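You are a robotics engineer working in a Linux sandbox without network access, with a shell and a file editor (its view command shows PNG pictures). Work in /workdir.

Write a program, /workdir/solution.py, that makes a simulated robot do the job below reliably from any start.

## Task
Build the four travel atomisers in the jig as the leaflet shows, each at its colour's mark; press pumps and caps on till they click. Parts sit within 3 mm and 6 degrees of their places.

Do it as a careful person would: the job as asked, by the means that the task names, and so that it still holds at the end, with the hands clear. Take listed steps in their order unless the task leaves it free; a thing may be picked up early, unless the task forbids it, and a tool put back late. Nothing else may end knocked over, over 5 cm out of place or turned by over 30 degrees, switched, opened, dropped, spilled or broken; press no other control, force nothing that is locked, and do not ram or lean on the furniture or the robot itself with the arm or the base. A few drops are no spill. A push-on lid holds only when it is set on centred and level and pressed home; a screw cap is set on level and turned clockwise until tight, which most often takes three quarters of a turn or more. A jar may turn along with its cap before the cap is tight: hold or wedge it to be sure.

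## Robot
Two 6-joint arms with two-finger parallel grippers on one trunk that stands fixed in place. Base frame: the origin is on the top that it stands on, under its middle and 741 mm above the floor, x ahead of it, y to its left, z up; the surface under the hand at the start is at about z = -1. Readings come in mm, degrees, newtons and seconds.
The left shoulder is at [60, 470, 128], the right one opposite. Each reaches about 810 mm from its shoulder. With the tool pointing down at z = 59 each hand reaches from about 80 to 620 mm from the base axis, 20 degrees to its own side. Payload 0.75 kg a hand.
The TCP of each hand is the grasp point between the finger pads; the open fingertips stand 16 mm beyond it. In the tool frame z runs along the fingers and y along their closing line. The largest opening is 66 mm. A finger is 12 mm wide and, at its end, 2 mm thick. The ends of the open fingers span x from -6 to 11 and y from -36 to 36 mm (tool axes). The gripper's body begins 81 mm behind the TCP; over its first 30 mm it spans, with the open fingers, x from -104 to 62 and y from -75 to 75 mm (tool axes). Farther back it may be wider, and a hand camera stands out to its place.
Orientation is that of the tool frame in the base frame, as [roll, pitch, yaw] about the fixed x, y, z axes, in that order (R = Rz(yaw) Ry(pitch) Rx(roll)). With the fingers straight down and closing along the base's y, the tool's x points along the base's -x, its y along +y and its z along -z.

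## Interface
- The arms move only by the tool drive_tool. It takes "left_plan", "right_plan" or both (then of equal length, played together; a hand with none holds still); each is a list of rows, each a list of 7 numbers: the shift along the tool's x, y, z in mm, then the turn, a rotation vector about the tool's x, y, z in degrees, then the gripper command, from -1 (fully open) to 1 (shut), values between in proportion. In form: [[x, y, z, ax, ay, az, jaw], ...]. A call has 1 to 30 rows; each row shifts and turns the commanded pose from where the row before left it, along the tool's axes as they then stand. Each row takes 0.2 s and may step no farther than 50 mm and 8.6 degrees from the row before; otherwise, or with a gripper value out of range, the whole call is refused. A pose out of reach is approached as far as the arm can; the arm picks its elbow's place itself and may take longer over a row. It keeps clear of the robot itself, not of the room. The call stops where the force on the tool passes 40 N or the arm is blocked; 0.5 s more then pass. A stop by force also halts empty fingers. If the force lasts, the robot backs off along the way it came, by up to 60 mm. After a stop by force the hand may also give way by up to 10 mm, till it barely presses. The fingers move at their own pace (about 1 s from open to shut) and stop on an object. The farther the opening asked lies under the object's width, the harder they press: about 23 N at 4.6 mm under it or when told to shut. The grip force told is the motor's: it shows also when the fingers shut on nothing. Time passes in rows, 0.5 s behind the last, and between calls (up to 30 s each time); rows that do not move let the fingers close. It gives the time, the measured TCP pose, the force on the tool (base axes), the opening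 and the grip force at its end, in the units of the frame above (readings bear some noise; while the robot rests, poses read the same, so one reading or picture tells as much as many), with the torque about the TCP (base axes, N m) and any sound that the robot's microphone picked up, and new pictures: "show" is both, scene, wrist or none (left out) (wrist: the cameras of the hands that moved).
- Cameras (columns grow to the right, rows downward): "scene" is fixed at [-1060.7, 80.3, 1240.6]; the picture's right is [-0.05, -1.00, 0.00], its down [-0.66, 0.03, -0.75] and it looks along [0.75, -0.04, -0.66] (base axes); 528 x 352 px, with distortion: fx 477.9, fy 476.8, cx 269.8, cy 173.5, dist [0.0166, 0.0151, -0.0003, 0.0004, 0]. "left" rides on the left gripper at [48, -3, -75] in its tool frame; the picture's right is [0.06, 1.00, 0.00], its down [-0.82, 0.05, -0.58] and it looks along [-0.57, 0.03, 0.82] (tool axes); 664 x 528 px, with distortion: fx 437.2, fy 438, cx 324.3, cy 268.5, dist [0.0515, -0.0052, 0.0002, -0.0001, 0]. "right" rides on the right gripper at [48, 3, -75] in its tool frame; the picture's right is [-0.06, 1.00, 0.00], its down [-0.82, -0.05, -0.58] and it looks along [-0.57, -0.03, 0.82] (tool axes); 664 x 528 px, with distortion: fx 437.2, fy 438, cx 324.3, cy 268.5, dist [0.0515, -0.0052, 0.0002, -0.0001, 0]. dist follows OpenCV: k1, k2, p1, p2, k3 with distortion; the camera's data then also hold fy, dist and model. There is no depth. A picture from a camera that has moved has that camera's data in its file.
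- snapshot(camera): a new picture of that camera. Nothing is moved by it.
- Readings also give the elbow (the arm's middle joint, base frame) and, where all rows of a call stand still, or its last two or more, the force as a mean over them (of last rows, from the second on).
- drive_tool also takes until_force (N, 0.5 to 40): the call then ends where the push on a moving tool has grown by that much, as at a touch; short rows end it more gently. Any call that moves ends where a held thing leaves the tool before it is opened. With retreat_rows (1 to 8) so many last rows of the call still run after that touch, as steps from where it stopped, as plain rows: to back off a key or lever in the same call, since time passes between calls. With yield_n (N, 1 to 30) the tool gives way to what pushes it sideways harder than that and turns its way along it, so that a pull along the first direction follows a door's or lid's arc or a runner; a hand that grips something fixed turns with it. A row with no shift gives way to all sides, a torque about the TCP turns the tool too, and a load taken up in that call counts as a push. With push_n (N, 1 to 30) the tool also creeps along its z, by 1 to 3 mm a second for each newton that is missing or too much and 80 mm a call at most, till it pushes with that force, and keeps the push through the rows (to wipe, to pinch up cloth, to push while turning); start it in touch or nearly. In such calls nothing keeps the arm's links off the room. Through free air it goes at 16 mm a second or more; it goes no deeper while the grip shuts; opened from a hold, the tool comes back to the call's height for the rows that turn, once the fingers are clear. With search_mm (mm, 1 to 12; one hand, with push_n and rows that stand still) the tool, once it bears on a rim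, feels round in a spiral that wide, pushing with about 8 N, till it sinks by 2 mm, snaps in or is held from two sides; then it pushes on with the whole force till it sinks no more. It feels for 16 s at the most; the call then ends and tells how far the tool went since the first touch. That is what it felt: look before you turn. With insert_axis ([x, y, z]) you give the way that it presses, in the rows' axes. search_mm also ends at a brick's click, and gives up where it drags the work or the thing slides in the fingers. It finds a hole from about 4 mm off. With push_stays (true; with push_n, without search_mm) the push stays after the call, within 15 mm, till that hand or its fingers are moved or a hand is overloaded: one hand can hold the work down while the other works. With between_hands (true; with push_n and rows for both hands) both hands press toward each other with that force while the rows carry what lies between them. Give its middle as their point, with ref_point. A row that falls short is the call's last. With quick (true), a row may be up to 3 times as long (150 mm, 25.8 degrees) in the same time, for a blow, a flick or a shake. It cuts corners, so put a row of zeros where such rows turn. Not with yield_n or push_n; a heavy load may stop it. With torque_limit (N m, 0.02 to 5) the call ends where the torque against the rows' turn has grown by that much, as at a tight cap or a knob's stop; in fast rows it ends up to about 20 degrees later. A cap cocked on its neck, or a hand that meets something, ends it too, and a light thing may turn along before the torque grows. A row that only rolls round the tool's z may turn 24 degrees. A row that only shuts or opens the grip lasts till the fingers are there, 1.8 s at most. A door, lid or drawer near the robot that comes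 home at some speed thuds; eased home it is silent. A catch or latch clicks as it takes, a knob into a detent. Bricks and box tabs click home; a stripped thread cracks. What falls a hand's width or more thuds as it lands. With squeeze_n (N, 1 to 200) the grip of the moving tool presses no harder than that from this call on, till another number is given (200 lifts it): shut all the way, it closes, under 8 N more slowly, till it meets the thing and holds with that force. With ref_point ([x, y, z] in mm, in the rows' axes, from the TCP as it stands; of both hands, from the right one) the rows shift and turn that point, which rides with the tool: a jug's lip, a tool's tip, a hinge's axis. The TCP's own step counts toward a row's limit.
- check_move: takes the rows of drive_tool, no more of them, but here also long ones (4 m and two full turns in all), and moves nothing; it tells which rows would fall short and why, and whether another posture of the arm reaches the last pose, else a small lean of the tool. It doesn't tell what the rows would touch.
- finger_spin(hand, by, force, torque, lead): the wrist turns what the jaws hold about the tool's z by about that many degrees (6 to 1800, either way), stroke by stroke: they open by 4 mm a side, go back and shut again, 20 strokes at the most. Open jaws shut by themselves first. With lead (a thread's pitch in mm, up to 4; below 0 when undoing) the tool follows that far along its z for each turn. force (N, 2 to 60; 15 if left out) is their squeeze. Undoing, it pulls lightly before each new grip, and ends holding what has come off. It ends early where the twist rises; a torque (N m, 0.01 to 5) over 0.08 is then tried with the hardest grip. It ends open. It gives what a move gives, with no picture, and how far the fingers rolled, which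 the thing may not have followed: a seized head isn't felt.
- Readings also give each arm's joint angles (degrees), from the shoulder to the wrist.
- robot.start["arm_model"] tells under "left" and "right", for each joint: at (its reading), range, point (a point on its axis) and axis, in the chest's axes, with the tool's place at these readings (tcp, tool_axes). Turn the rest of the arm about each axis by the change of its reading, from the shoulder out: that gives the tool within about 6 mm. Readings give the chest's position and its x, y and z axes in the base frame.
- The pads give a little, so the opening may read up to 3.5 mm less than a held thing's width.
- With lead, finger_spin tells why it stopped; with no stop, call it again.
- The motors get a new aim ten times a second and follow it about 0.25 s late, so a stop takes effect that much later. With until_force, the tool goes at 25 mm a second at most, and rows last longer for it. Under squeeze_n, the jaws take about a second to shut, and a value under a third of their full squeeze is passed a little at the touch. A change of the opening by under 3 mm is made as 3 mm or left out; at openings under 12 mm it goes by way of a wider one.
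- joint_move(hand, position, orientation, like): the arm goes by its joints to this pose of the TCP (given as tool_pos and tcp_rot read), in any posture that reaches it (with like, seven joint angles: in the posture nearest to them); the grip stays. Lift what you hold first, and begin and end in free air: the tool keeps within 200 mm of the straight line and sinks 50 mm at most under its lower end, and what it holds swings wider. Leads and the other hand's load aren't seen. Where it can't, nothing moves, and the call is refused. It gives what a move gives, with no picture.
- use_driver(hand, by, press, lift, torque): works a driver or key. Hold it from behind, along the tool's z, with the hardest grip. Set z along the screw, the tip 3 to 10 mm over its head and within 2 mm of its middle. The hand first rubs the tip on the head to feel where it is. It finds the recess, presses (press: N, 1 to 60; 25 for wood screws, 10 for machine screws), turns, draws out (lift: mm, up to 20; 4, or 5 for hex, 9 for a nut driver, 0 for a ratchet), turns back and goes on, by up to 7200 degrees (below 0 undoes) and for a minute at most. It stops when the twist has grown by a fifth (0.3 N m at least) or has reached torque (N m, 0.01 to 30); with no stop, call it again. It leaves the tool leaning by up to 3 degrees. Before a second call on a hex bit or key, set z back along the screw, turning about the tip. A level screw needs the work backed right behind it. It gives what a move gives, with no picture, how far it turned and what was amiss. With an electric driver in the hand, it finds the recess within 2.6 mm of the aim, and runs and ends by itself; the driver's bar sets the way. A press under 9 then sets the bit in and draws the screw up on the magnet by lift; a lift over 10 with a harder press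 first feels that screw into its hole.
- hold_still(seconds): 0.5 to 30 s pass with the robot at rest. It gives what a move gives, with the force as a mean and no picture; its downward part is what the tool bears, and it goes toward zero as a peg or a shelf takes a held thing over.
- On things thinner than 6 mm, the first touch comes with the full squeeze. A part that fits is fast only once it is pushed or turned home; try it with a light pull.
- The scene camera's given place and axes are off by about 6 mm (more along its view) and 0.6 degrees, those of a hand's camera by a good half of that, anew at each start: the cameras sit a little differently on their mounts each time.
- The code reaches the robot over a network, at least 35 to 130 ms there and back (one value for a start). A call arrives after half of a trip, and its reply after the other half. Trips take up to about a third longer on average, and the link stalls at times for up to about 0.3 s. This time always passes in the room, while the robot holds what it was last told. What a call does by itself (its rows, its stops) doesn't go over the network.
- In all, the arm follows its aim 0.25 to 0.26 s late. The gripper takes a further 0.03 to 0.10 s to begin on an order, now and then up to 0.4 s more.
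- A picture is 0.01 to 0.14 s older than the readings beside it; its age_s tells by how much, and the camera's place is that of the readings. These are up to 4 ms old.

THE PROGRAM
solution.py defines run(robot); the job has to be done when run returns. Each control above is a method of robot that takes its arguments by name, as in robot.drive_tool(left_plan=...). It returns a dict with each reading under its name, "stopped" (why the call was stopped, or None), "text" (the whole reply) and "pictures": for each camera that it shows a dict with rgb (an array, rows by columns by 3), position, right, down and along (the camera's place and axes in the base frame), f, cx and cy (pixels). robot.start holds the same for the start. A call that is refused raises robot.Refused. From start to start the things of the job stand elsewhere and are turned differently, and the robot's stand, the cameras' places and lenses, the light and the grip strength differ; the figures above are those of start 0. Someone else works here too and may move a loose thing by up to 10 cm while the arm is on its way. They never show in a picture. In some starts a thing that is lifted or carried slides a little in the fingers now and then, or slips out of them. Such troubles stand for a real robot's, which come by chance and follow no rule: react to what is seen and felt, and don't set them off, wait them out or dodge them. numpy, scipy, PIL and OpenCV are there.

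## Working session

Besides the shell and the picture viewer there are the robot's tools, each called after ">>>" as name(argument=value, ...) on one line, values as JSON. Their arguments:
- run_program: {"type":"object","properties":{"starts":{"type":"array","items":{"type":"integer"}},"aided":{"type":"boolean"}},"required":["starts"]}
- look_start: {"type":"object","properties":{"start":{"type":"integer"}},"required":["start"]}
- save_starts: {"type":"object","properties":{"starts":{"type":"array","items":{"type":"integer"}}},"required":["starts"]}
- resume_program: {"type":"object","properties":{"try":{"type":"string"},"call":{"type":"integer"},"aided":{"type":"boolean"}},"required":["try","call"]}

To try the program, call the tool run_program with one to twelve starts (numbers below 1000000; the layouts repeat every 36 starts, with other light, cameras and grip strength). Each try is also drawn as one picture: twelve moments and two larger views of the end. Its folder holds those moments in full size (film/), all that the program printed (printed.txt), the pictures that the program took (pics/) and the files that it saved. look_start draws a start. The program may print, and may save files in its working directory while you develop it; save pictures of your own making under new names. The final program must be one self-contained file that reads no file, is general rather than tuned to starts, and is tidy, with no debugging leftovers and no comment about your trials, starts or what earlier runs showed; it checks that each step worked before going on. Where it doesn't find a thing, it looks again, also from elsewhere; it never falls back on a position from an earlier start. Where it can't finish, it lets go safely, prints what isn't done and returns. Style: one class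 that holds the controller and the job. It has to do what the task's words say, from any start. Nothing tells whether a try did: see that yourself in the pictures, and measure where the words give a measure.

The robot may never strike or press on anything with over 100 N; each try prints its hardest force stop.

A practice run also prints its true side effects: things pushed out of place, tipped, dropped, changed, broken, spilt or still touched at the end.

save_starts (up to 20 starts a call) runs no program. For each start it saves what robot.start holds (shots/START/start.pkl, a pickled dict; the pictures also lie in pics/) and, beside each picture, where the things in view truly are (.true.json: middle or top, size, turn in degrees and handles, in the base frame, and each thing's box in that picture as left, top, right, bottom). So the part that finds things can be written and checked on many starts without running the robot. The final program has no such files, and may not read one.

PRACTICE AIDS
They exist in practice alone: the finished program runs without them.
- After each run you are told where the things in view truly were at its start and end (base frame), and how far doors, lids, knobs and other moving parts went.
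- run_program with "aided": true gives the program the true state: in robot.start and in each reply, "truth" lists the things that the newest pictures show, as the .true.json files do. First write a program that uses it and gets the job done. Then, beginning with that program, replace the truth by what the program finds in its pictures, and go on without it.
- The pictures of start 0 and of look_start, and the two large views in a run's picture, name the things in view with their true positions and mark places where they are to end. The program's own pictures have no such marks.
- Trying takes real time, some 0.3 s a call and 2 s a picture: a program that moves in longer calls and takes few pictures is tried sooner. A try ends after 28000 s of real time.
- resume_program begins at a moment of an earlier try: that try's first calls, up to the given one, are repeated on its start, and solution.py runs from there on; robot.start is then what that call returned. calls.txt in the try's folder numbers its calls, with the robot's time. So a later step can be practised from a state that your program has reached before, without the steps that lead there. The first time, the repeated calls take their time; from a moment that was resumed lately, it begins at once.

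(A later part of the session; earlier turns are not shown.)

View /workdir/dev/scenes0.png

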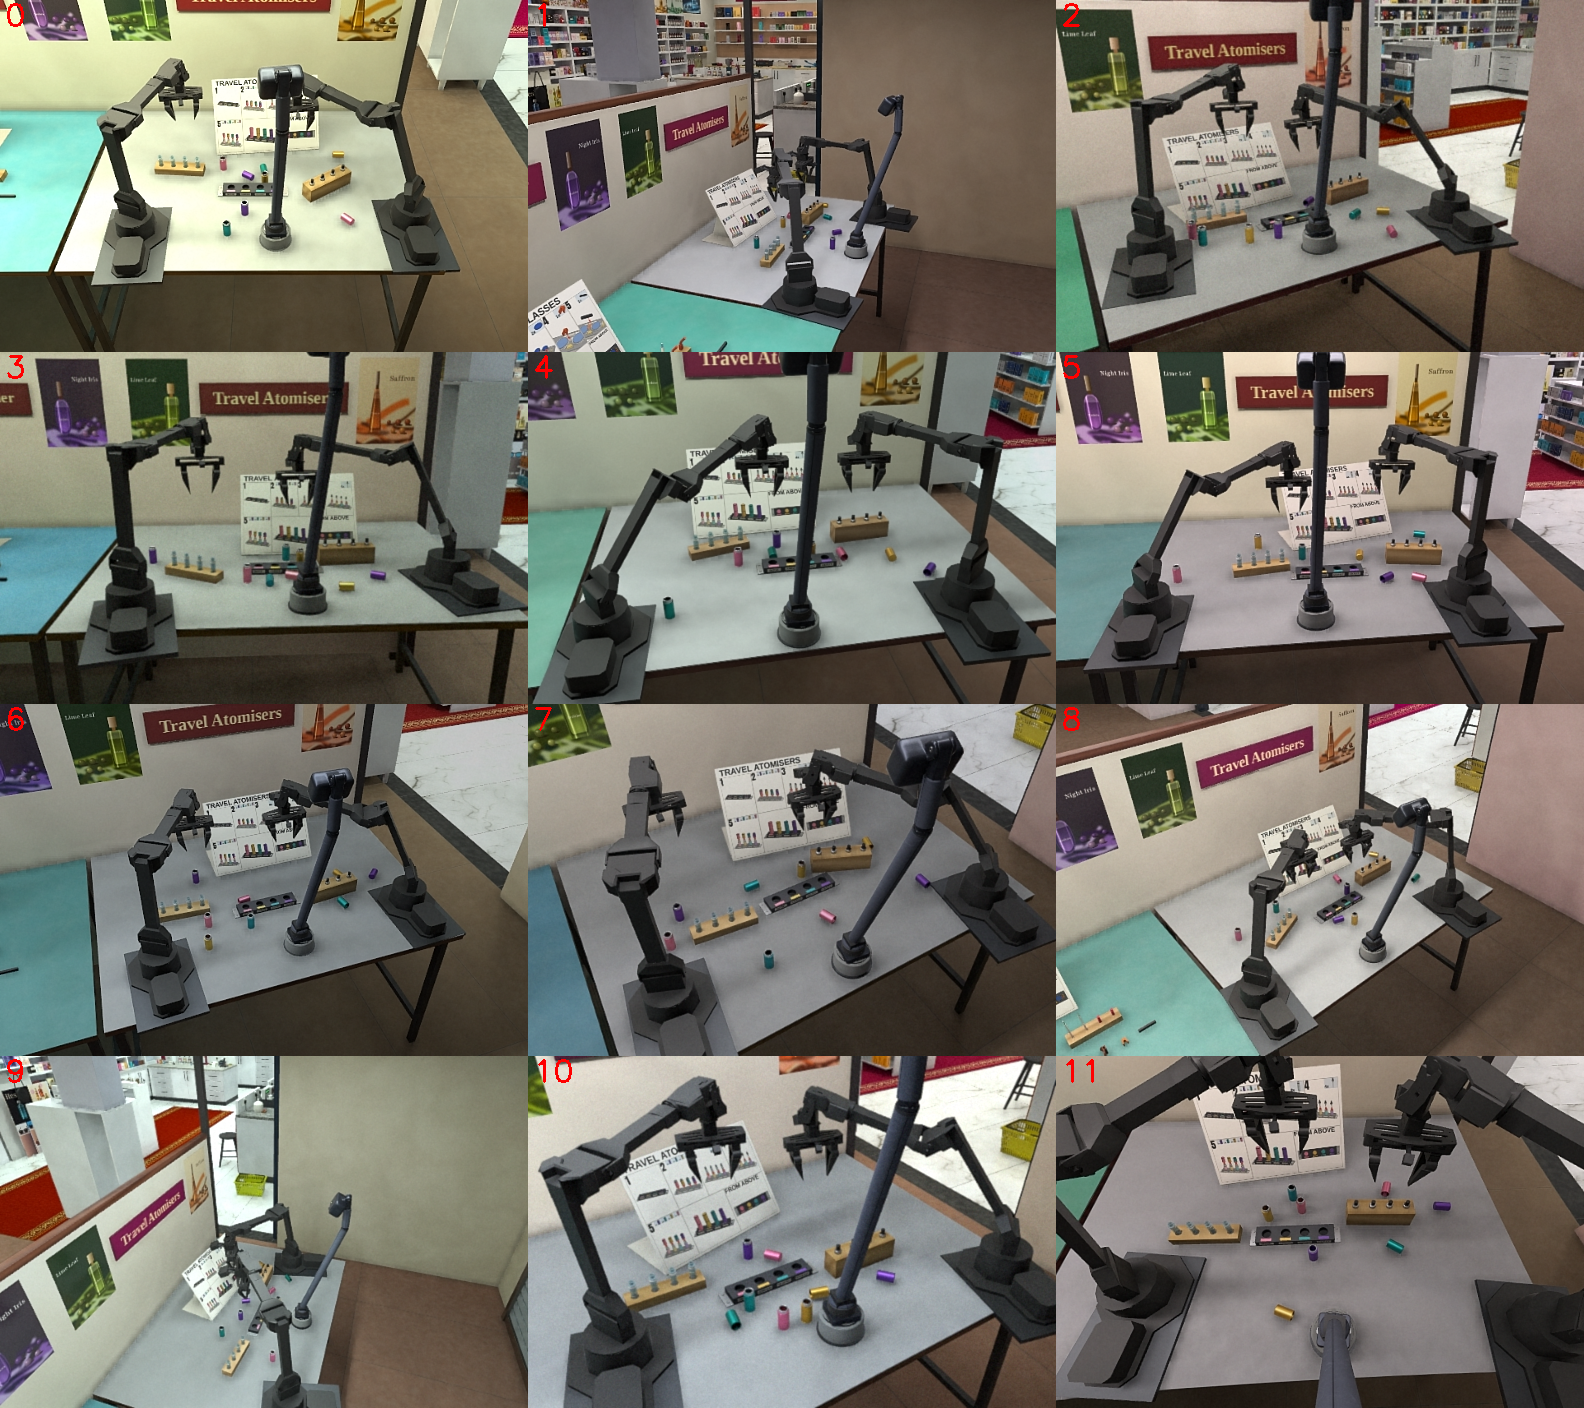

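```bash
cd /workdir; cat > dev/lay.py <<'E'
import pickle, json, numpy as np, cv2
allt=[]
for s in range(36):
    th={}
    for c in ['scene','left','right']:
        for t in json.load(open(f'shots/{s}/pics/000_{c}.true.json'))['things']:
            th[(t['name'],tuple(t.get('centre',t.get('top',[]))))]=t
    allt.append(list(th.values()))
    print(s,' '.join(f"{t['name'][:2]}{t['name'].split()[1][0].upper()}({t['centre'][0]:.0f},{t['centre'][1]:.0f},t{t['tilt']})" for t in sorted(th.values(),key=lambda t:t['name'].split()[-1]) if 'shell' in t['name'] or 'cap' in t['name']), [t['foot_top_z'][0] for t in th.values() if 'shell' in t['name']][0])
seen=set()
for s,a in enumerate(allt):
    for t in a:
        if 'holder' in t['name'] or 'leaf' in t['name']: print(s,{k:v for k,v in t.items() if k!='box'})
        seen.add((t['name'].split()[-1],tuple(t['size'])))
print(seen)
im=np.full((800,1400,3),255,np.uint8)
P=lambda x,y:(int(700-y),int(700-x))
for x in range(-100,700,100): cv2.line(im,P(x,-700),P(x,700),(220,220,220)); cv2.putText(im,str(x),P(x,690),0,.5,(0,0,0))
for y in range(-700,700,100): cv2.line(im,P(-100,y),P(700,y),(220,220,220)); cv2.putText(im,str(y),P(-80,y),0,.5,(0,0,0))
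for a in allt:
    for t in a:
        c={'shell':(0,0,255),'cap':(255,0,0),'vial':(0,180,0),'pump':(0,0,0)}.get(t['name'].split()[-1],(128,128,128))
        cv2.circle(im,P(*t['centre'][:2]),5,c,-1)
for y in (470,-470): cv2.circle(im,P(60,y),50,(0,0,0))
cv2.imwrite('dev/lay.png',im)
pickle.dump(allt,open('dev/allt.pkl','wb'))
E
python3 dev/lay.py
```

```text
0 piC(66,-256,t90) goC(422,-279,t90) teC(343,24,t90) puC(311,86,t90) piS(370,182,t0) goS(274,24,t0) teS(31,163,t0) puS(122,101,t0) -1.0
1 piC(476,-266,t90) goC(367,-490,t90) teC(277,-328,t90) puC(158,-162,t90) goS(446,-130,t0) teS(441,144,t0) puS(118,-2,t0) -4.0
2 piC(2,-236,t90) goC(163,-275,t90) teC(169,-175,t90) puC(332,-56,t90) piS(171,359,t0) goS(91,194,t0) teS(117,331,t0) puS(94,105,t0) -1.0
3 piC(188,-13,t90) goC(71,-144,t90) teC(168,68,t90) puC(123,-271,t90) piS(204,130,t0) goS(294,-68,t0) teS(355,-36,t0) puS(441,413,t0) -5.0
4 piC(333,-190,t90) goC(306,-341,t90) teC(367,26,t90) puC(209,-429,t90) piS(337,134,t0) goS(347,-95,t0) teS(114,322,t0) puS(428,5,t0) -3.0
5 piC(187,-357,t90) goC(370,-191,t90) teC(526,-457,t90) puC(200,-253,t90) piS(265,428,t0) goS(490,172,t0) teS(385,14,t0) puS(332,-24,t0) -4.0
6 piC(275,112,t90) goC(288,-297,t90) teC(129,-235,t90) puC(241,-430,t90) piS(198,272,t0) goS(94,298,t0) teS(140,129,t0) puS(458,256,t0) -1.0
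7 piC(162,-6,t90) goC(405,-273,t90) teC(368,157,t90) puC(178,-343,t90) piS(241,436,t0) goS(361,-9,t0) teS(77,208,t0) puS(335,390,t0) -5.0
8 piC(451,-150,t90) goC(509,-416,t90) teC(248,-457,t90) puC(221,9,t90) piS(367,402,t0) goS(173,-41,t0) teS(426,193,t0) puS(351,-132,t0) -4.0
9 piC(168,-207,t90) goC(248,-446,t90) teC(75,-323,t90) puC(303,-118,t90) piS(135,247,t0) teS(393,119,t0) puS(315,3,t0) -10.0
10 piC(296,75,t90) goC(116,9,t90) teC(90,227,t90) puC(122,-173,t90) piS(46,121,t0) goS(50,64,t0) teS(126,180,t0) puS(324,138,t0) -3.0
11 piC(452,-139,t90) goC(39,123,t90) teC(245,-157,t90) puC(397,-306,t90) piS(351,121,t0) goS(314,217,t0) teS(397,155,t0) puS(198,69,t0) -10.0
12 piC(494,-332,t90) goC(148,-215,t90) teC(240,-156,t90) puC(198,-289,t90) piS(219,-15,t0) goS(107,329,t0) teS(220,185,t0) puS(175,-125,t0) -7.0
13 piC(334,-369,t90) goC(192,-189,t90) teC(398,114,t90) puC(191,4,t90) piS(129,315,t0) goS(404,-72,t0) teS(414,216,t0) puS(113,207,t0) -5.0
14 piC(205,-231,t90) goC(469,-169,t90) teC(458,-44,t90) puC(192,-62,t90) piS(152,99,t0) goS(127,286,t0) teS(139,221,t0) puS(269,362,t0) -3.0
15 piC(191,-151,t90) goC(247,-219,t90) teC(97,84,t90) puC(94,-55,t90) piS(318,-36,t0) goS(384,88,t0) teS(259,77,t0) puS(329,39,t0) -1.0
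16 piC(151,-304,t90) goC(296,-501,t90) teC(104,67,t90) puC(65,-93,t90) piS(98,6,t0) goS(394,343,t0) teS(157,385,t0) puS(268,-106,t0) -4.0
17 piC(247,35,t90) goC(125,-286,t90) teC(89,-98,t90) puC(41,-174,t90) piS(170,280,t0) goS(144,339,t0) teS(71,238,t0) puS(329,144,t0) 0.0
18 piC(435,-1,t90) goC(225,10,t90) teC(188,-66,t90) puC(276,-402,t90) piS(138,31,t0) goS(370,92,t0) teS(305,457,t0) puS(360,-33,t0) -1.0
19 piC(116,-156,t90) goC(352,-281,t90) teC(56,-261,t90) puC(160,-41,t90) piS(282,246,t0) goS(442,225,t0) teS(421,76,t0) puS(262,173,t0) -1.0
20 piC(368,-135,t90) goC(157,30,t90) teC(339,11,t90) puC(101,-320,t90) piS(351,522,t0) goS(198,477,t0) teS(51,242,t0) puS(417,447,t0) -5.0
21 piC(180,-134,t90) goC(334,-388,t90) teC(143,-50,t90) puC(212,-31,t90) piS(304,71,t0) goS(93,190,t0) teS(104,46,t0) puS(156,219,t0) -9.0
22 piC(410,-156,t90) goC(437,-301,t90) teC(194,-265,t90) puC(271,-336,t90) piS(228,360,t0) goS(320,-133,t0) teS(127,64,t0) puS(340,-76,t0) -3.0
23 piC(365,-143,t90) teC(179,-213,t90) puC(385,-231,t90) piS(394,83,t0) goS(345,27,t0) teS(126,-19,t0) puS(282,158,t0) -8.0
24 piC(135,-94,t90) goC(97,-280,t90) teC(165,49,t90) puC(339,-22,t90) piS(373,67,t0) goS(328,-103,t0) teS(102,232,t0) puS(308,322,t0) -8.0
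25 piC(343,-254,t90) goC(155,-263,t90) teC(456,-345,t90) puC(349,-125,t90) piS(377,-62,t0) goS(273,447,t0) teS(404,-7,t0) puS(125,317,t0) -3.0
26 piC(283,-445,t90) goC(402,-219,t90) teC(228,-375,t90) puC(365,-89,t90) piS(361,-5,t0) goS(436,-10,t0) teS(458,369,t0) puS(376,416,t0) -5.0
27 piC(211,-369,t90) goC(195,-125,t90) teC(511,-247,t90) puC(220,-222,t90) piS(315,35,t0) goS(105,60,t0) teS(240,500,t0) puS(437,498,t0) -9.0
28 piC(174,-171,t90) goC(378,-311,t90) teC(129,47,t90) puC(410,-396,t90) piS(254,509,t0) goS(338,340,t0) teS(344,172,t0) puS(93,124,t0) -5.0
29 piC(400,111,t90) teC(357,-147,t90) puC(290,-232,t90) piS(220,-8,t0) goS(192,-85,t0) teS(113,54,t0) puS(425,-6,t0) -9.0
30 piC(147,-295,t90) goC(353,-291,t90) teC(118,-135,t90) puC(365,-183,t90) piS(356,450,t0) goS(45,277,t0) teS(232,307,t0) puS(256,361,t0) -3.0
31 piC(389,-35,t90) goC(248,-210,t90) teC(200,29,t90) puC(185,-309,t90) piS(261,401,t0) goS(469,-73,t0) teS(287,280,t0) puS(353,46,t0) -4.0
32 piC(210,-122,t90) goC(213,-278,t90) teC(354,-51,t90) puC(471,-374,t90) piS(339,12,t0) goS(211,219,t0) teS(135,351,t0) puS(116,265,t0) -1.0
33 piC(169,-320,t90) goC(116,-74,t90) teC(515,-327,t90) puC(336,-147,t90) piS(204,5,t0) goS(331,43,t0) teS(100,349,t0) puS(78,57,t0) -3.0
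34 piC(199,11,t90) goC(506,-224,t90) teC(198,-226,t90) puC(409,-130,t90) piS(360,81,t0) goS(378,-11,t0) teS(223,171,t0) puS(152,366,t0) -3.0
35 piC(314,-177,t90) goC(325,-479,t90) puC(341,-67,t90) piS(262,-4,t0) goS(76,-38,t0) teS(109,261,t0) puS(96,336,t0) -1.0
1 {'name': 'vial holder', 'centre': [324.0, 203.0, 10.0], 'size': [190.0, 48.0, 28.0], 'yaw': -82.0, 'tilt': 0, 'foot_top_z': [-4.0, 24.0]}
6 {'name': 'vial holder', 'centre': [292.0, 343.0, 13.0], 'size': [190.0, 48.0, 28.0], 'yaw': -95.0, 'tilt': 0, 'foot_top_z': [-1.0, 27.0]}
8 {'name': 'vial holder', 'centre': [299.0, 238.0, 10.0], 'size': [190.0, 48.0, 28.0], 'yaw': -58.0, 'tilt': 0, 'foot_top_z': [-4.0, 24.0]}
9 {'name': 'leaflet', 'centre': [475.0, -201.0, 123.0], 'size': [420.0, 193.0, 265.0], 'yaw': -111.0, 'tilt': 0, 'foot_top_z': [-10.0, 256.0]}
9 {'name': 'pump holder', 'centre': [217.0, -290.0, 20.0], 'size': [190.0, 52.0, 60.0], 'yaw': -104.0, 'tilt': 0, 'foot_top_z': [-10.0, 50.0]}
9 {'name': 'vial holder', 'centre': [302.0, 252.0, 4.0], 'size': [190.0, 48.0, 28.0], 'yaw': -108.0, 'tilt': 0, 'foot_top_z': [-10.0, 18.0]}
10 {'name': 'pump holder', 'centre': [211.0, -140.0, 27.0], 'size': [190.0, 52.0, 60.0], 'yaw': -78.0, 'tilt': 0, 'foot_top_z': [-3.0, 57.0]}
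10 {'name': 'leaflet', 'centre': [498.0, 220.0, 130.0], 'size': [420.0, 193.0, 265.0], 'yaw': -61.0, 'tilt': 0, 'foot_top_z': [-3.0, 262.0]}
15 {'name': 'leaflet', 'centre': [535.0, 162.0, 132.0], 'size': [420.0, 193.0, 265.0], 'yaw': -84.0, 'tilt': 0, 'foot_top_z': [-1.0, 265.0]}
16 {'name': 'pump holder', 'centre': [269.0, -336.0, 26.0], 'size': [190.0, 52.0, 60.0], 'yaw': -87.0, 'tilt': 0, 'foot_top_z': [-4.0, 56.0]}
16 {'name': 'vial holder', 'centre': [212.0, 218.0, 10.0], 'size': [190.0, 48.0, 28.0], 'yaw': -119.0, 'tilt': 0, 'foot_top_z': [-4.0, 24.0]}
20 {'name': 'pump holder', 'centre': [301.0, -175.0, 25.0], 'size': [190.0, 52.0, 60.0], 'yaw': -88.0, 'tilt': 0, 'foot_top_z': [-5.0, 55.0]}
20 {'name': 'leaflet', 'centre': [496.0, 166.0, 127.0], 'size': [420.0, 193.0, 265.0], 'yaw': -93.0, 'tilt': 0, 'foot_top_z': [-5.0, 260.0]}
23 {'name': 'pump holder', 'centre': [264.0, -332.0, 22.0], 'size': [190.0, 52.0, 60.0], 'yaw': -76.0, 'tilt': 0, 'foot_top_z': [-8.0, 52.0]}
23 {'name': 'vial holder', 'centre': [281.0, 297.0, 6.0], 'size': [190.0, 48.0, 28.0], 'yaw': -99.0, 'tilt': 0, 'foot_top_z': [-8.0, 20.0]}
25 {'name': 'pump holder', 'centre': [233.0, -235.0, 27.0], 'size': [190.0, 52.0, 60.0], 'yaw': -94.0, 'tilt': 0, 'foot_top_z': [-3.0, 57.0]}
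26 {'name': 'vial holder', 'centre': [288.0, 262.0, 9.0], 'size': [190.0, 48.0, 28.0], 'yaw': -85.0, 'tilt': 0, 'foot_top_z': [-5.0, 23.0]}
26 {'name': 'pump holder', 'centre': [234.0, -187.0, 25.0], 'size': [190.0, 52.0, 60.0], 'yaw': -66.0, 'tilt': 0, 'foot_top_z': [-5.0, 55.0]}
26 {'name': 'leaflet', 'centre': [603.0, -48.0, 127.0], 'size': [420.0, 193.0, 265.0], 'yaw': -93.0, 'tilt': 0, 'foot_top_z': [-5.0, 260.0]}
29 {'name': 'pump holder', 'centre': [436.0, -234.0, 21.0], 'size': [190.0, 52.0, 60.0], 'yaw': -83.0, 'tilt': 0, 'foot_top_z': [-9.0, 51.0]}
33 {'name': 'pump holder', 'centre': [270.0, -298.0, 27.0], 'size': [190.0, 52.0, 60.0], 'yaw': -65.0, 'tilt': 0, 'foot_top_z': [-3.0, 57.0]}
35 {'name': 'vial holder', 'centre': [270.0, 202.0, 13.0], 'size': [190.0, 48.0, 28.0], 'yaw': -57.0, 'tilt': 0, 'foot_top_z': [-1.0, 27.0]}
{('holder', (190.0, 52.0, 60.0)), ('vial', (17.0, 17.0, 70.0)), ('shell', (26.0, 26.0, 58.0)), ('cap', (26.0, 26.0, 44.0)), ('pump', (18.0, 18.0, 78.0)), ('holder', (190.0, 48.0, 28.0)), ('leaflet', (420.0, 193.0, 265.0))}
```

View /workdir/dev/lay.png

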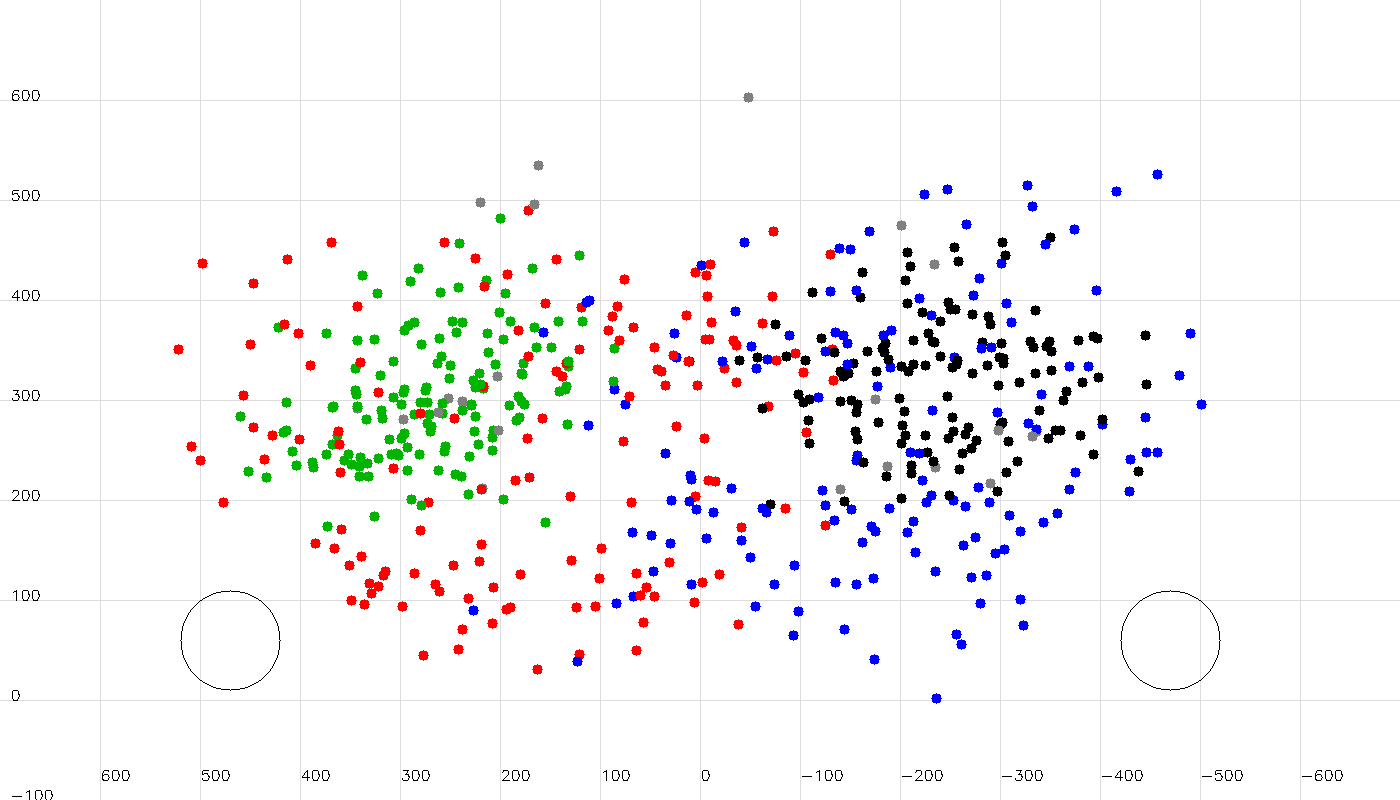

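```bash
cd /workdir; cat > solution.py <<'E'
import numpy as np, pickle, os, time
from scipy.spatial.transform import Rotation as Rot
DOWN=np.diag([-1.,1,-1])
def Rz(a): return Rot.from_euler('z',a,degrees=True).as_matrix()
def Ry(a): return Rot.from_euler('y',a,degrees=True).as_matrix()
class C:
    def __init__(s,robot):
        s.robot=robot; s.r=robot.start; s.log=[]
        s.cmd={h:s.pose(h) for h in('left','right')}
        s.jaw={'left':-1,'right':-1}
    def pose(s,h):
        return np.array(s.r[h+'_tool_pos']),Rot.from_euler('xyz',s.r[h+'_tcp_rot'],degrees=True).as_matrix()
    def go(s,h,p,R,show=None,**kw):
        p0,R0=s.cmd[h]; p=np.array(p,float)
        rv=Rot.from_matrix(R0.T@R).as_rotvec(degrees=True)
        n=int(max(1,np.ceil(np.linalg.norm(p-p0)/30),np.ceil(np.linalg.norm(rv)/8)))
        rows=[];Rc=R0
        for i in range(n):
            rows.append([*(Rc.T@(p-p0)/n),*(rv/n),s.jaw[h]]); Rc=Rc@Rot.from_rotvec(rv/n,degrees=True).as_matrix()
        if show: kw['show']=show
        t=time.time()
        s.r=s.robot.drive_tool(**{h+'_plan':[[float(v) for v in r] for r in rows]},**kw)
        s.cmd[h]=(p,R)
        pm,Rm=s.pose(h)
        print(h,p,'err',(pm-p).round(1),Rot.from_matrix(Rm@R.T).as_rotvec(degrees=True).round(1),s.r['stopped'],s.r[h+'_wrist_force'],s.r[h+'_joint angles'],s.r['time_s'],round(time.time()-t,2))
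        s.log.append(s.r)
def run(robot):
    print(os.getcwd(),os.listdir('.'),os.path.exists('/workdir/dev'),os.cpu_count(), [a for a in dir(robot) if a[0]!='_'])
    c=C(robot)
    print(robot.start.get('truth'))
    c.go('right',[300,-350,250],DOWN)
    c.go('left',[250,40,300],Ry(-22)@DOWN,'both')
    print(c.r['text']); print(c.r.keys()); print(c.r.get('truth'))
    c.go('left',[370,120,270],Ry(-32)@DOWN,'wrist')
    c.go('left',[370,-40,270],Ry(-32)@DOWN,'wrist')
    c.go('left',[150,80,220],DOWN,'wrist')
    c.go('left',[200,80,130],DOWN,'wrist')
    c.go('left',[200,80,130],DOWN)
    c.go('left',[200,80,130],DOWN)
    c.go('left',[220,100,130],Rz(-80)@DOWN,'wrist')
    c.go('left',[330,326,130],Ry(-20)@DOWN,'wrist')
    c.go('left',[361,326,110],DOWN,'wrist')
    c.go('right',[224,-220,150],Rz(50)@Ry(-20)@DOWN,'wrist')
    c.go('right',[224,-186,115],Rz(30)@DOWN,'wrist')
    pickle.dump(c.log,open('log.pkl','wb'))
E
```

```text
(no output)
```

>>> run_program(starts=[0], aided=true)

```text
start 0: the program ran to its end; ended at 24 s after 13 calls; force stops 0; side effects: none; picture: runs/004_start0/film.png
truly, at the start (base frame, mm): pink shell middle [370.0, 182.0, 28.0], turned -75.0 degrees; glass vial middle [373.0, 422.0, 39.0], turned -97.0 degrees; gold shell middle [274.0, 24.0, 28.0], turned 26.0 degrees; glass vial middle [367.0, 374.0, 39.0], turned -97.0 degrees; teal shell middle [31.0, 163.0, 28.0], turned -152.0 degrees; glass vial middle [361.0, 326.0, 39.0], turned -97.0 degrees; purple shell middle [122.0, 101.0, 28.0], turned -63.0 degrees; glass vial middle [356.0, 279.0, 39.0], turned -97.0 degrees; spray pump middle [199.0, -144.0, 44.0], turned -59.0 degrees; pink cap middle [66.0, -256.0, 12.0], turned -15.0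 degrees; spray pump middle [224.0, -186.0, 44.0], turned -59.0 degrees; gold cap middle [422.0, -279.0, 12.0], turned -151.0 degrees; spray pump middle [248.0, -227.0, 44.0], turned -59.0 degrees; teal cap middle [343.0, 24.0, 12.0], turned -49.0 degrees; spray pump middle [273.0, -268.0, 44.0], turned -59.0 degrees; purple cap middle [311.0, 86.0, 12.0], turned -4.0 degrees
truly, at the end (base frame, mm): pink shell middle [370.0, 182.0, 28.0], turned -75.0 degrees; glass vial middle [373.0, 422.0, 39.0], turned -97.0 degrees; gold shell middle [274.0, 24.0, 28.0], turned 26.0 degrees; glass vial middle [367.0, 374.0, 39.0], turned -97.0 degrees; teal shell middle [31.0, 163.0, 28.0], turned -152.0 degrees; glass vial middle [361.0, 326.0, 39.0], turned -97.0 degrees; purple shell middle [122.0, 101.0, 28.0], turned -63.0 degrees; glass vial middle [356.0, 279.0, 39.0], turned -97.0 degrees; spray pump middle [199.0, -144.0, 44.0], turned -59.0 degrees; pink cap middle [66.0, -256.0, 12.0], turned -15.0 degrees; spray pump middle [224.0, -186.0, 44.0], turned -59.0 degrees; gold cap middle [422.0, -279.0, 12.0], turned -151.0 degrees; spray pump middle [248.0, -227.0, 44.0], turned -59.0 degrees; teal cap middle [343.0, 24.0, 12.0], turned -49.0 degrees; spray pump middle [273.0, -268.0, 44.0], turned -59.0 degrees; purple cap middle [311.0, 86.0, 12.0], turned -4.0 degrees
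.0, 'tilt': 0, 'foot_top_z': [5.0, 83.0]}, {'name': 'pink cap', 'centre': [66.0, -256.0, 12.0], 'size': [26.0, 26.0, 44.0], 'yaw': -15.0, 'tilt': 90, 'foot_top_z': [-1.0, 25.0]}, {'name': 'spray pump', 'centre': [224.0, -186.0, 44.0], 'size': [18.0, 18.0, 78.0], 'yaw': -59.0, 'tilt': 0, 'foot_top_z': [5.0, 83.0]}, {'name': 'gold cap', 'centre': [422.0, -279.0, 12.0], 'size': [26.0, 26.0, 44.0], 'yaw': -151.0, 'tilt': 90, 'foot_top_z': [-1.0, 25.0]}, {'name': 'spray pump', 'centre': [248.0, -227.0, 44.0], 'size': [18.0, 18.0, 78.0], 'yaw': -59.0, 'tilt': 0, 'foot_top_z': [5.0, 83.0]}, {'name': 'teal cap', 'centre': [343.0, 24.0, 12.0], 'size': [26.0, 26.0, 44.0], 'yaw': -49.0, 'tilt': 90, 'foot_top_z': [-1.0, 25.0]}, {'name': 'spray pump', 'centre': [273.0, -268.0, 44.0], 'size': [18.0, 18.0, 78.0], 'yaw': -59.0, 'tilt': 0, 'foot_top_z': [5.0, 83.0]}, {'name': 'purple cap', 'centre': [311.0, 86.0, 12.0], 'size': [26.0, 26.0, 44.0], 'yaw': -4.0, 'tilt': 90, 'foot_top_z': [-1.0, 25.0]}]
left [370. 120. 270.] err [ -2.7  -4.5 -10.2] [ 1.5  0.8 -0. ] None [8.3, -17.1, 7.7] [60.4, 10.5, 0.0, 76.0, -28.0, 79.4, 61.7] 6.6 1.44
left [370. -40. 270.] err [-0.4 32.8 -0.3] [ 0.5 -0.1 -0.2] None [-4.2, 9.7, -4.2] [67.0, 46.4, 0.0, 14.2, -30.3, 103.8, 55.1] 8.3 1.48
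left [150.  80. 220.] err [ 2.5 31.8 -6.1] [ 1.5 -0.5 -0.3] None [5.0, -15.9, 6.5] [76.0, 2.9, 0.0, 89.2, -0.8, 89.3, 75.7] 10.9 2.01
left [200.  80. 130.] err [-2.  32.7  4.6] [-0.1 -0.7 -0.3] None [-0.7, -2.3, 6.2] [69.2, 6.7, 0.0, 99.7, -0.6, 73.3, 69.0] 12.3 1.36
left [200.  80. 130.] err [-1.6 32.5  3.9] [-0.1 -0.7 -0.3] None [0.2, -3.4, 6.0] [69.2, 6.8, 0.0, 99.8, -0.6, 73.1, 69.0] 13.1 0.44
left [200.  80. 130.] err [-1.6 32.5  3.9] [-0.1 -0.7 -0.3] None [-0.1, -3.5, 7.4] [69.2, 6.8, 0.0, 99.8, -0.6, 73.1, 69.0] 13.9 0.43
left [220. 100. 130.] err [-0.9 31.2 -8.7] [ 1.3 -0.1  0.3] None [6.1, -13.1, 1.4] [65.1, 6.8, 0.0, 102.1, -0.6, 72.2, -14.4] 16.7 2.03
left [330. 326. 130.] err [-1.4 28.7 -2.6] [ 0.1  0.6 -0.7] None [11.0, -7.3, 2.8] [29.6, -19.6, 0.0, 132.1, -12.0, 51.1, 35.1] 19.5 2.13
left [361. 326. 110.] err [-3.4 31.9 -0.1] [-0.1 -0.5 -0.1] None [-12.5, 3.7, -4.0] [20.7, -3.4, 0.0, 117.2, -0.1, 65.6, 20.6] 20.8 1.23
right [ 224. -220.  150.] err [ 0.5 -1.1  6.6] [ 0.6 -0.2 -0.5] None [2.0, 2.3, 6.6] [58.5, -22.4, 0.0, 128.8, -3.6, 53.3, 10.7] 22.8 1.81
right [ 224. -186.  115.] err [-0.8 -2.4  3.6] [ 0.6 -0.7  0.5] None [-7.2, -11.5, -3.7] [60.1, -2.8, 0.0, 114.8, -0.3, 67.2, 29.7] 24.2 1.43
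```

```bash
cd /workdir/runs/004_start0; ls . pics film; cut -c1-400 printed.txt | head -40; cat calls.txt | cut -c1-200
```

```text
.:
calls.txt
film
film.png
log.pkl
pics
printed.txt
solution.py

film:
00_0s.png
01_0s.png
02_5s.png
03_5s.png
04_11s.png
05_11s.png
06_17s.png
07_17s.png
08_23s.png
09_23s.png
10_24s.png
11_24s.png

pics:
000_left.json
000_left.png
000_right.json
000_right.png
000_scene.json
000_scene.png
002_left.json
002_left.png
002_scene.json
002_scene.png
003_left.json
003_left.png
004_left.json
004_left.png
005_left.json
005_left.png
007_left.json
007_left.png
010_left.json
010_left.png
012_left.json
012_left.png
013_left.json
013_left.png
014_right.json
014_right.png
016_right.json
016_right.png
/workdir/runs/004_start0 ['.link', 'solution.py', 'printed.txt', 'pics'] True 2 ['Refused', 'start']
[{'name': 'pink shell', 'centre': [370.0, 182.0, 28.0], 'size': [26.0, 26.0, 58.0], 'yaw': -75.0, 'tilt': 0, 'foot_top_z': [-1.0, 57.0]}, {'name': 'glass vial', 'centre': [373.0, 422.0, 39.0], 'size': [17.0, 17.0, 70.0], 'yaw': -97.0, 'tilt': 0, 'foot_top_z': [4.0, 74.0]}, {'name': 'gold shell', 'centre': [274.0, 24.0, 28.0], 'size': [26.0, 26.0, 58.0], 'yaw': 26.0, 'tilt': 0, 'foot_top_z': [-1.0,
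right [ 300. -350.  250.] err [ 3.8  1.2 -2.1] [0.3 0.2 0.2] None [11.1, 6.7, 5.6] [26.1, -16.3, 0.0, 103.5, 0.4, 93.0, 25.8] 2.4 1.29
left [250.  40. 300.] err [-2.4  0.9 -3.2] [ 0.5 -0.2 -0.3] None [-4.6, 21.1, -13.9] [75.4, 20.2, 0.0, 51.8, -22.0, 101.6, 69.3] 5.0 2.26
time_s: 5.0
left_tool_pos: [247.6, 40.9, 296.8]
left_tcp_rot: [179.5, 22.2, 179.5]
left_wrist_force: [-4.6, 21.1, -13.9]
left_ft_torque: [-0.31, -0.01, -0.18]
left_grip_width: 66.0
left_grasp_force: 0.1
left_joint angles: [75.4, 20.2, 0.0, 51.8, -22.0, 101.6, 69.3]
left_elbow: [99.9, 316.1, 389.0]
right_tool_pos: [303.2, -349.7, 248.0]
right_tcp_rot: [179.6, -0.3, -179.8]
right_wrist_force: [11.4, 7.1, 5.3]
right_ft_torque: [0.07, -0.37, -0.04]
right_grip_width: 66.0
right_grasp_force: 0.1
right_joint angles: [26.0, -16.4, 0.0, 103.5, 0.5, 93.0, 25.7]
right_elbow: [35.0, -482.0, 432.9]
left joints allow a turn about the tool's z of: [240.0, -100.0]
chest position: [-0.1, 0.0, 128.0]
chest axes: [[1.0, 0.0, 0.0], [0.0, 1.0, 0.0], [0.0, 0.0, 1.0]]
dict_keys(['stopped', 'text', 'time_s', 'left_tool_pos', 'left_tcp_rot', 'left_wrist_force', 'left_ft_torque', 'left_grip_width', 'left_grasp_force', 'left_joint angles', 'left_elbow', 'right_tool_pos', 'right_tcp_rot', 'right_wrist_force', 'right_ft_torque', 'right_grip_width', 'right_grasp_force', 'right_joint angles', 'right_elbow', "left joints allow a turn about the tool's z of", 'chest posit
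[{'name': 'pink shell', 'centre': [370.0, 182.0, 28.0], 'size': [26.0, 26.0, 58.0], 'yaw': -75.0, 'tilt': 0, 'foot_top_z': [-1.0, 57.0]}, {'name': 'glass vial', 'centre': [373.0, 422.0, 39.0], 'size': [17.0, 17.0, 70.0], 'yaw': -97.0, 'tilt': 0, 'foot_top_z': [4.0, 74.0]}, {'name': 'gold shell', 'centre': [274.0, 24.0, 28.0], 'size': [26.0, 26.0, 58.0], 'yaw': 26.0, 'tilt': 0, 'foot_top_z': [-1.0,
left [370. 120. 270.] err [ -2.7  -4.5 -10.2] [ 1.5  0.8 -0. ] None [8.3, -17.1, 7.7] [60.4, 10.5, 0.0, 76.0, -28.0, 79.4, 61.7] 6.6 1.44
left [370. -40. 270.] err [-0.4 32.8 -0.3] [ 0.5 -0.1 -0.2] None [-4.2, 9.7, -4.2] [67.0, 46.4, 0.0, 14.2, -30.3, 103.8, 55.1] 8.3 1.48
left [150.  80. 220.] err [ 2.5 31.8 -6.1] [ 1.5 -0.5 -0.3] None [5.0, -15.9, 6.5] [76.0, 2.9, 0.0, 89.2, -0.8, 89.3, 75.7] 10.9 2.01
left [200.  80. 130.] err [-2.  32.7  4.6] [-0.1 -0.7 -0.3] None [-0.7, -2.3, 6.2] [69.2, 6.7, 0.0, 99.7, -0.6, 73.3, 69.0] 12.3 1.36
left [200.  80. 130.] err [-1.6 32.5  3.9] [-0.1 -0.7 -0.3] None [0.2, -3.4, 6.0] [69.2, 6.8, 0.0, 99.8, -0.6, 73.1, 69.0] 13.1 0.44
left [200.  80. 130.] err [-1.6 32.5  3.9] [-0.1 -0.7 -0.3] None [-0.1, -3.5, 7.4] [69.2, 6.8, 0.0, 99.8, -0.6, 73.1, 69.0] 13.9 0.43
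left [220. 100. 130.] err [-0.9 31.2 -8.7] [ 1.3 -0.1  0.3] None [6.1, -13.1, 1.4] [65.1, 6.8, 0.0, 102.1, -0.6, 72.2, -14.4] 16.7 2.03
left [330. 326. 130.] err [-1.4 28.7 -2.6] [ 0.1  0.6 -0.7] None [11.0, -7.3, 2.8] [29.6, -19.6, 0.0, 132.1, -12.0, 51.1, 35.1] 19.5 2.13
left [361. 326. 110.] err [-3.4 31.9 -0.1] [-0.1 -0.5 -0.1] None [-12.5, 3.7, -4.0] [20.7, -3.4, 0.0, 117.2, -0.1, 65.6, 20.6] 20.8 1.23
right [ 224. -220.  150.] err [ 0.5 -1.1  6.6] [ 0.6 -0.2 -0.5] None [2.0, 2.3, 6.6] [58.5, -22.4, 0.0, 128.8, -3.6, 53.3, 10.7] 22.8 1.81
right [ 224. -186.  115.] err [-0.8 -2.4  3.6] [ 0.6 -0.7  0.5] None [-7.2, -11.5, -3.7] [60.1, -2.8, 0.0, 114.8, -0.3, 67.2, 29.7] 24.2 1.43
1 2.4 s drive_tool
2 5.0 s drive_tool
3 6.6 s drive_tool
4 8.3 s drive_tool
5 10.9 s drive_tool
6 12.3 s drive_tool
7 13.1 s drive_tool
8 13.9 s drive_tool
9 16.7 s drive_tool
10 19.5 s drive_tool
11 20.8 s drive_tool
12 22.8 s drive_tool
13 24.2 s drive_tool
```

```bash
cd /workdir; cat > dev/m.py <<'E'
import sys, cv2, numpy as np
# usage: m.py out cols scale rot files...
out,cols,sc,rot=sys.argv[1],int(sys.argv[2]),float(sys.argv[3]),int(sys.argv[4])
ims=[]
for f in sys.argv[5:]:
    im=cv2.imread(f)
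    if rot: im=im[::-1,::-1]
    im=cv2.resize(im,(int(664*sc),int(528*sc)),interpolation=cv2.INTER_AREA if sc<1 else cv2.INTER_CUBIC)
    cv2.putText(im,f.split('/')[-1][:-4],(3,14),0,.5,(0,0,255),1)
    ims.append(im)
while len(ims)%cols: ims.append(ims[0]*0)
cv2.imwrite(out,np.vstack([np.hstack(ims[i:i+cols]) for i in range(0,len(ims),cols)]))
E
P=runs/004_start0/pics; python3 dev/m.py dev/a.png 2 1.2 1 $P/002_left.png $P/004_left.png;  python3 dev/m.py dev/b.png 3 0.9 0 $P/005_left.png $P/007_left.png $P/010_left.png $P/013_left.png $P/014_right.png $P/016_right.png
```

```text
(no output)
```

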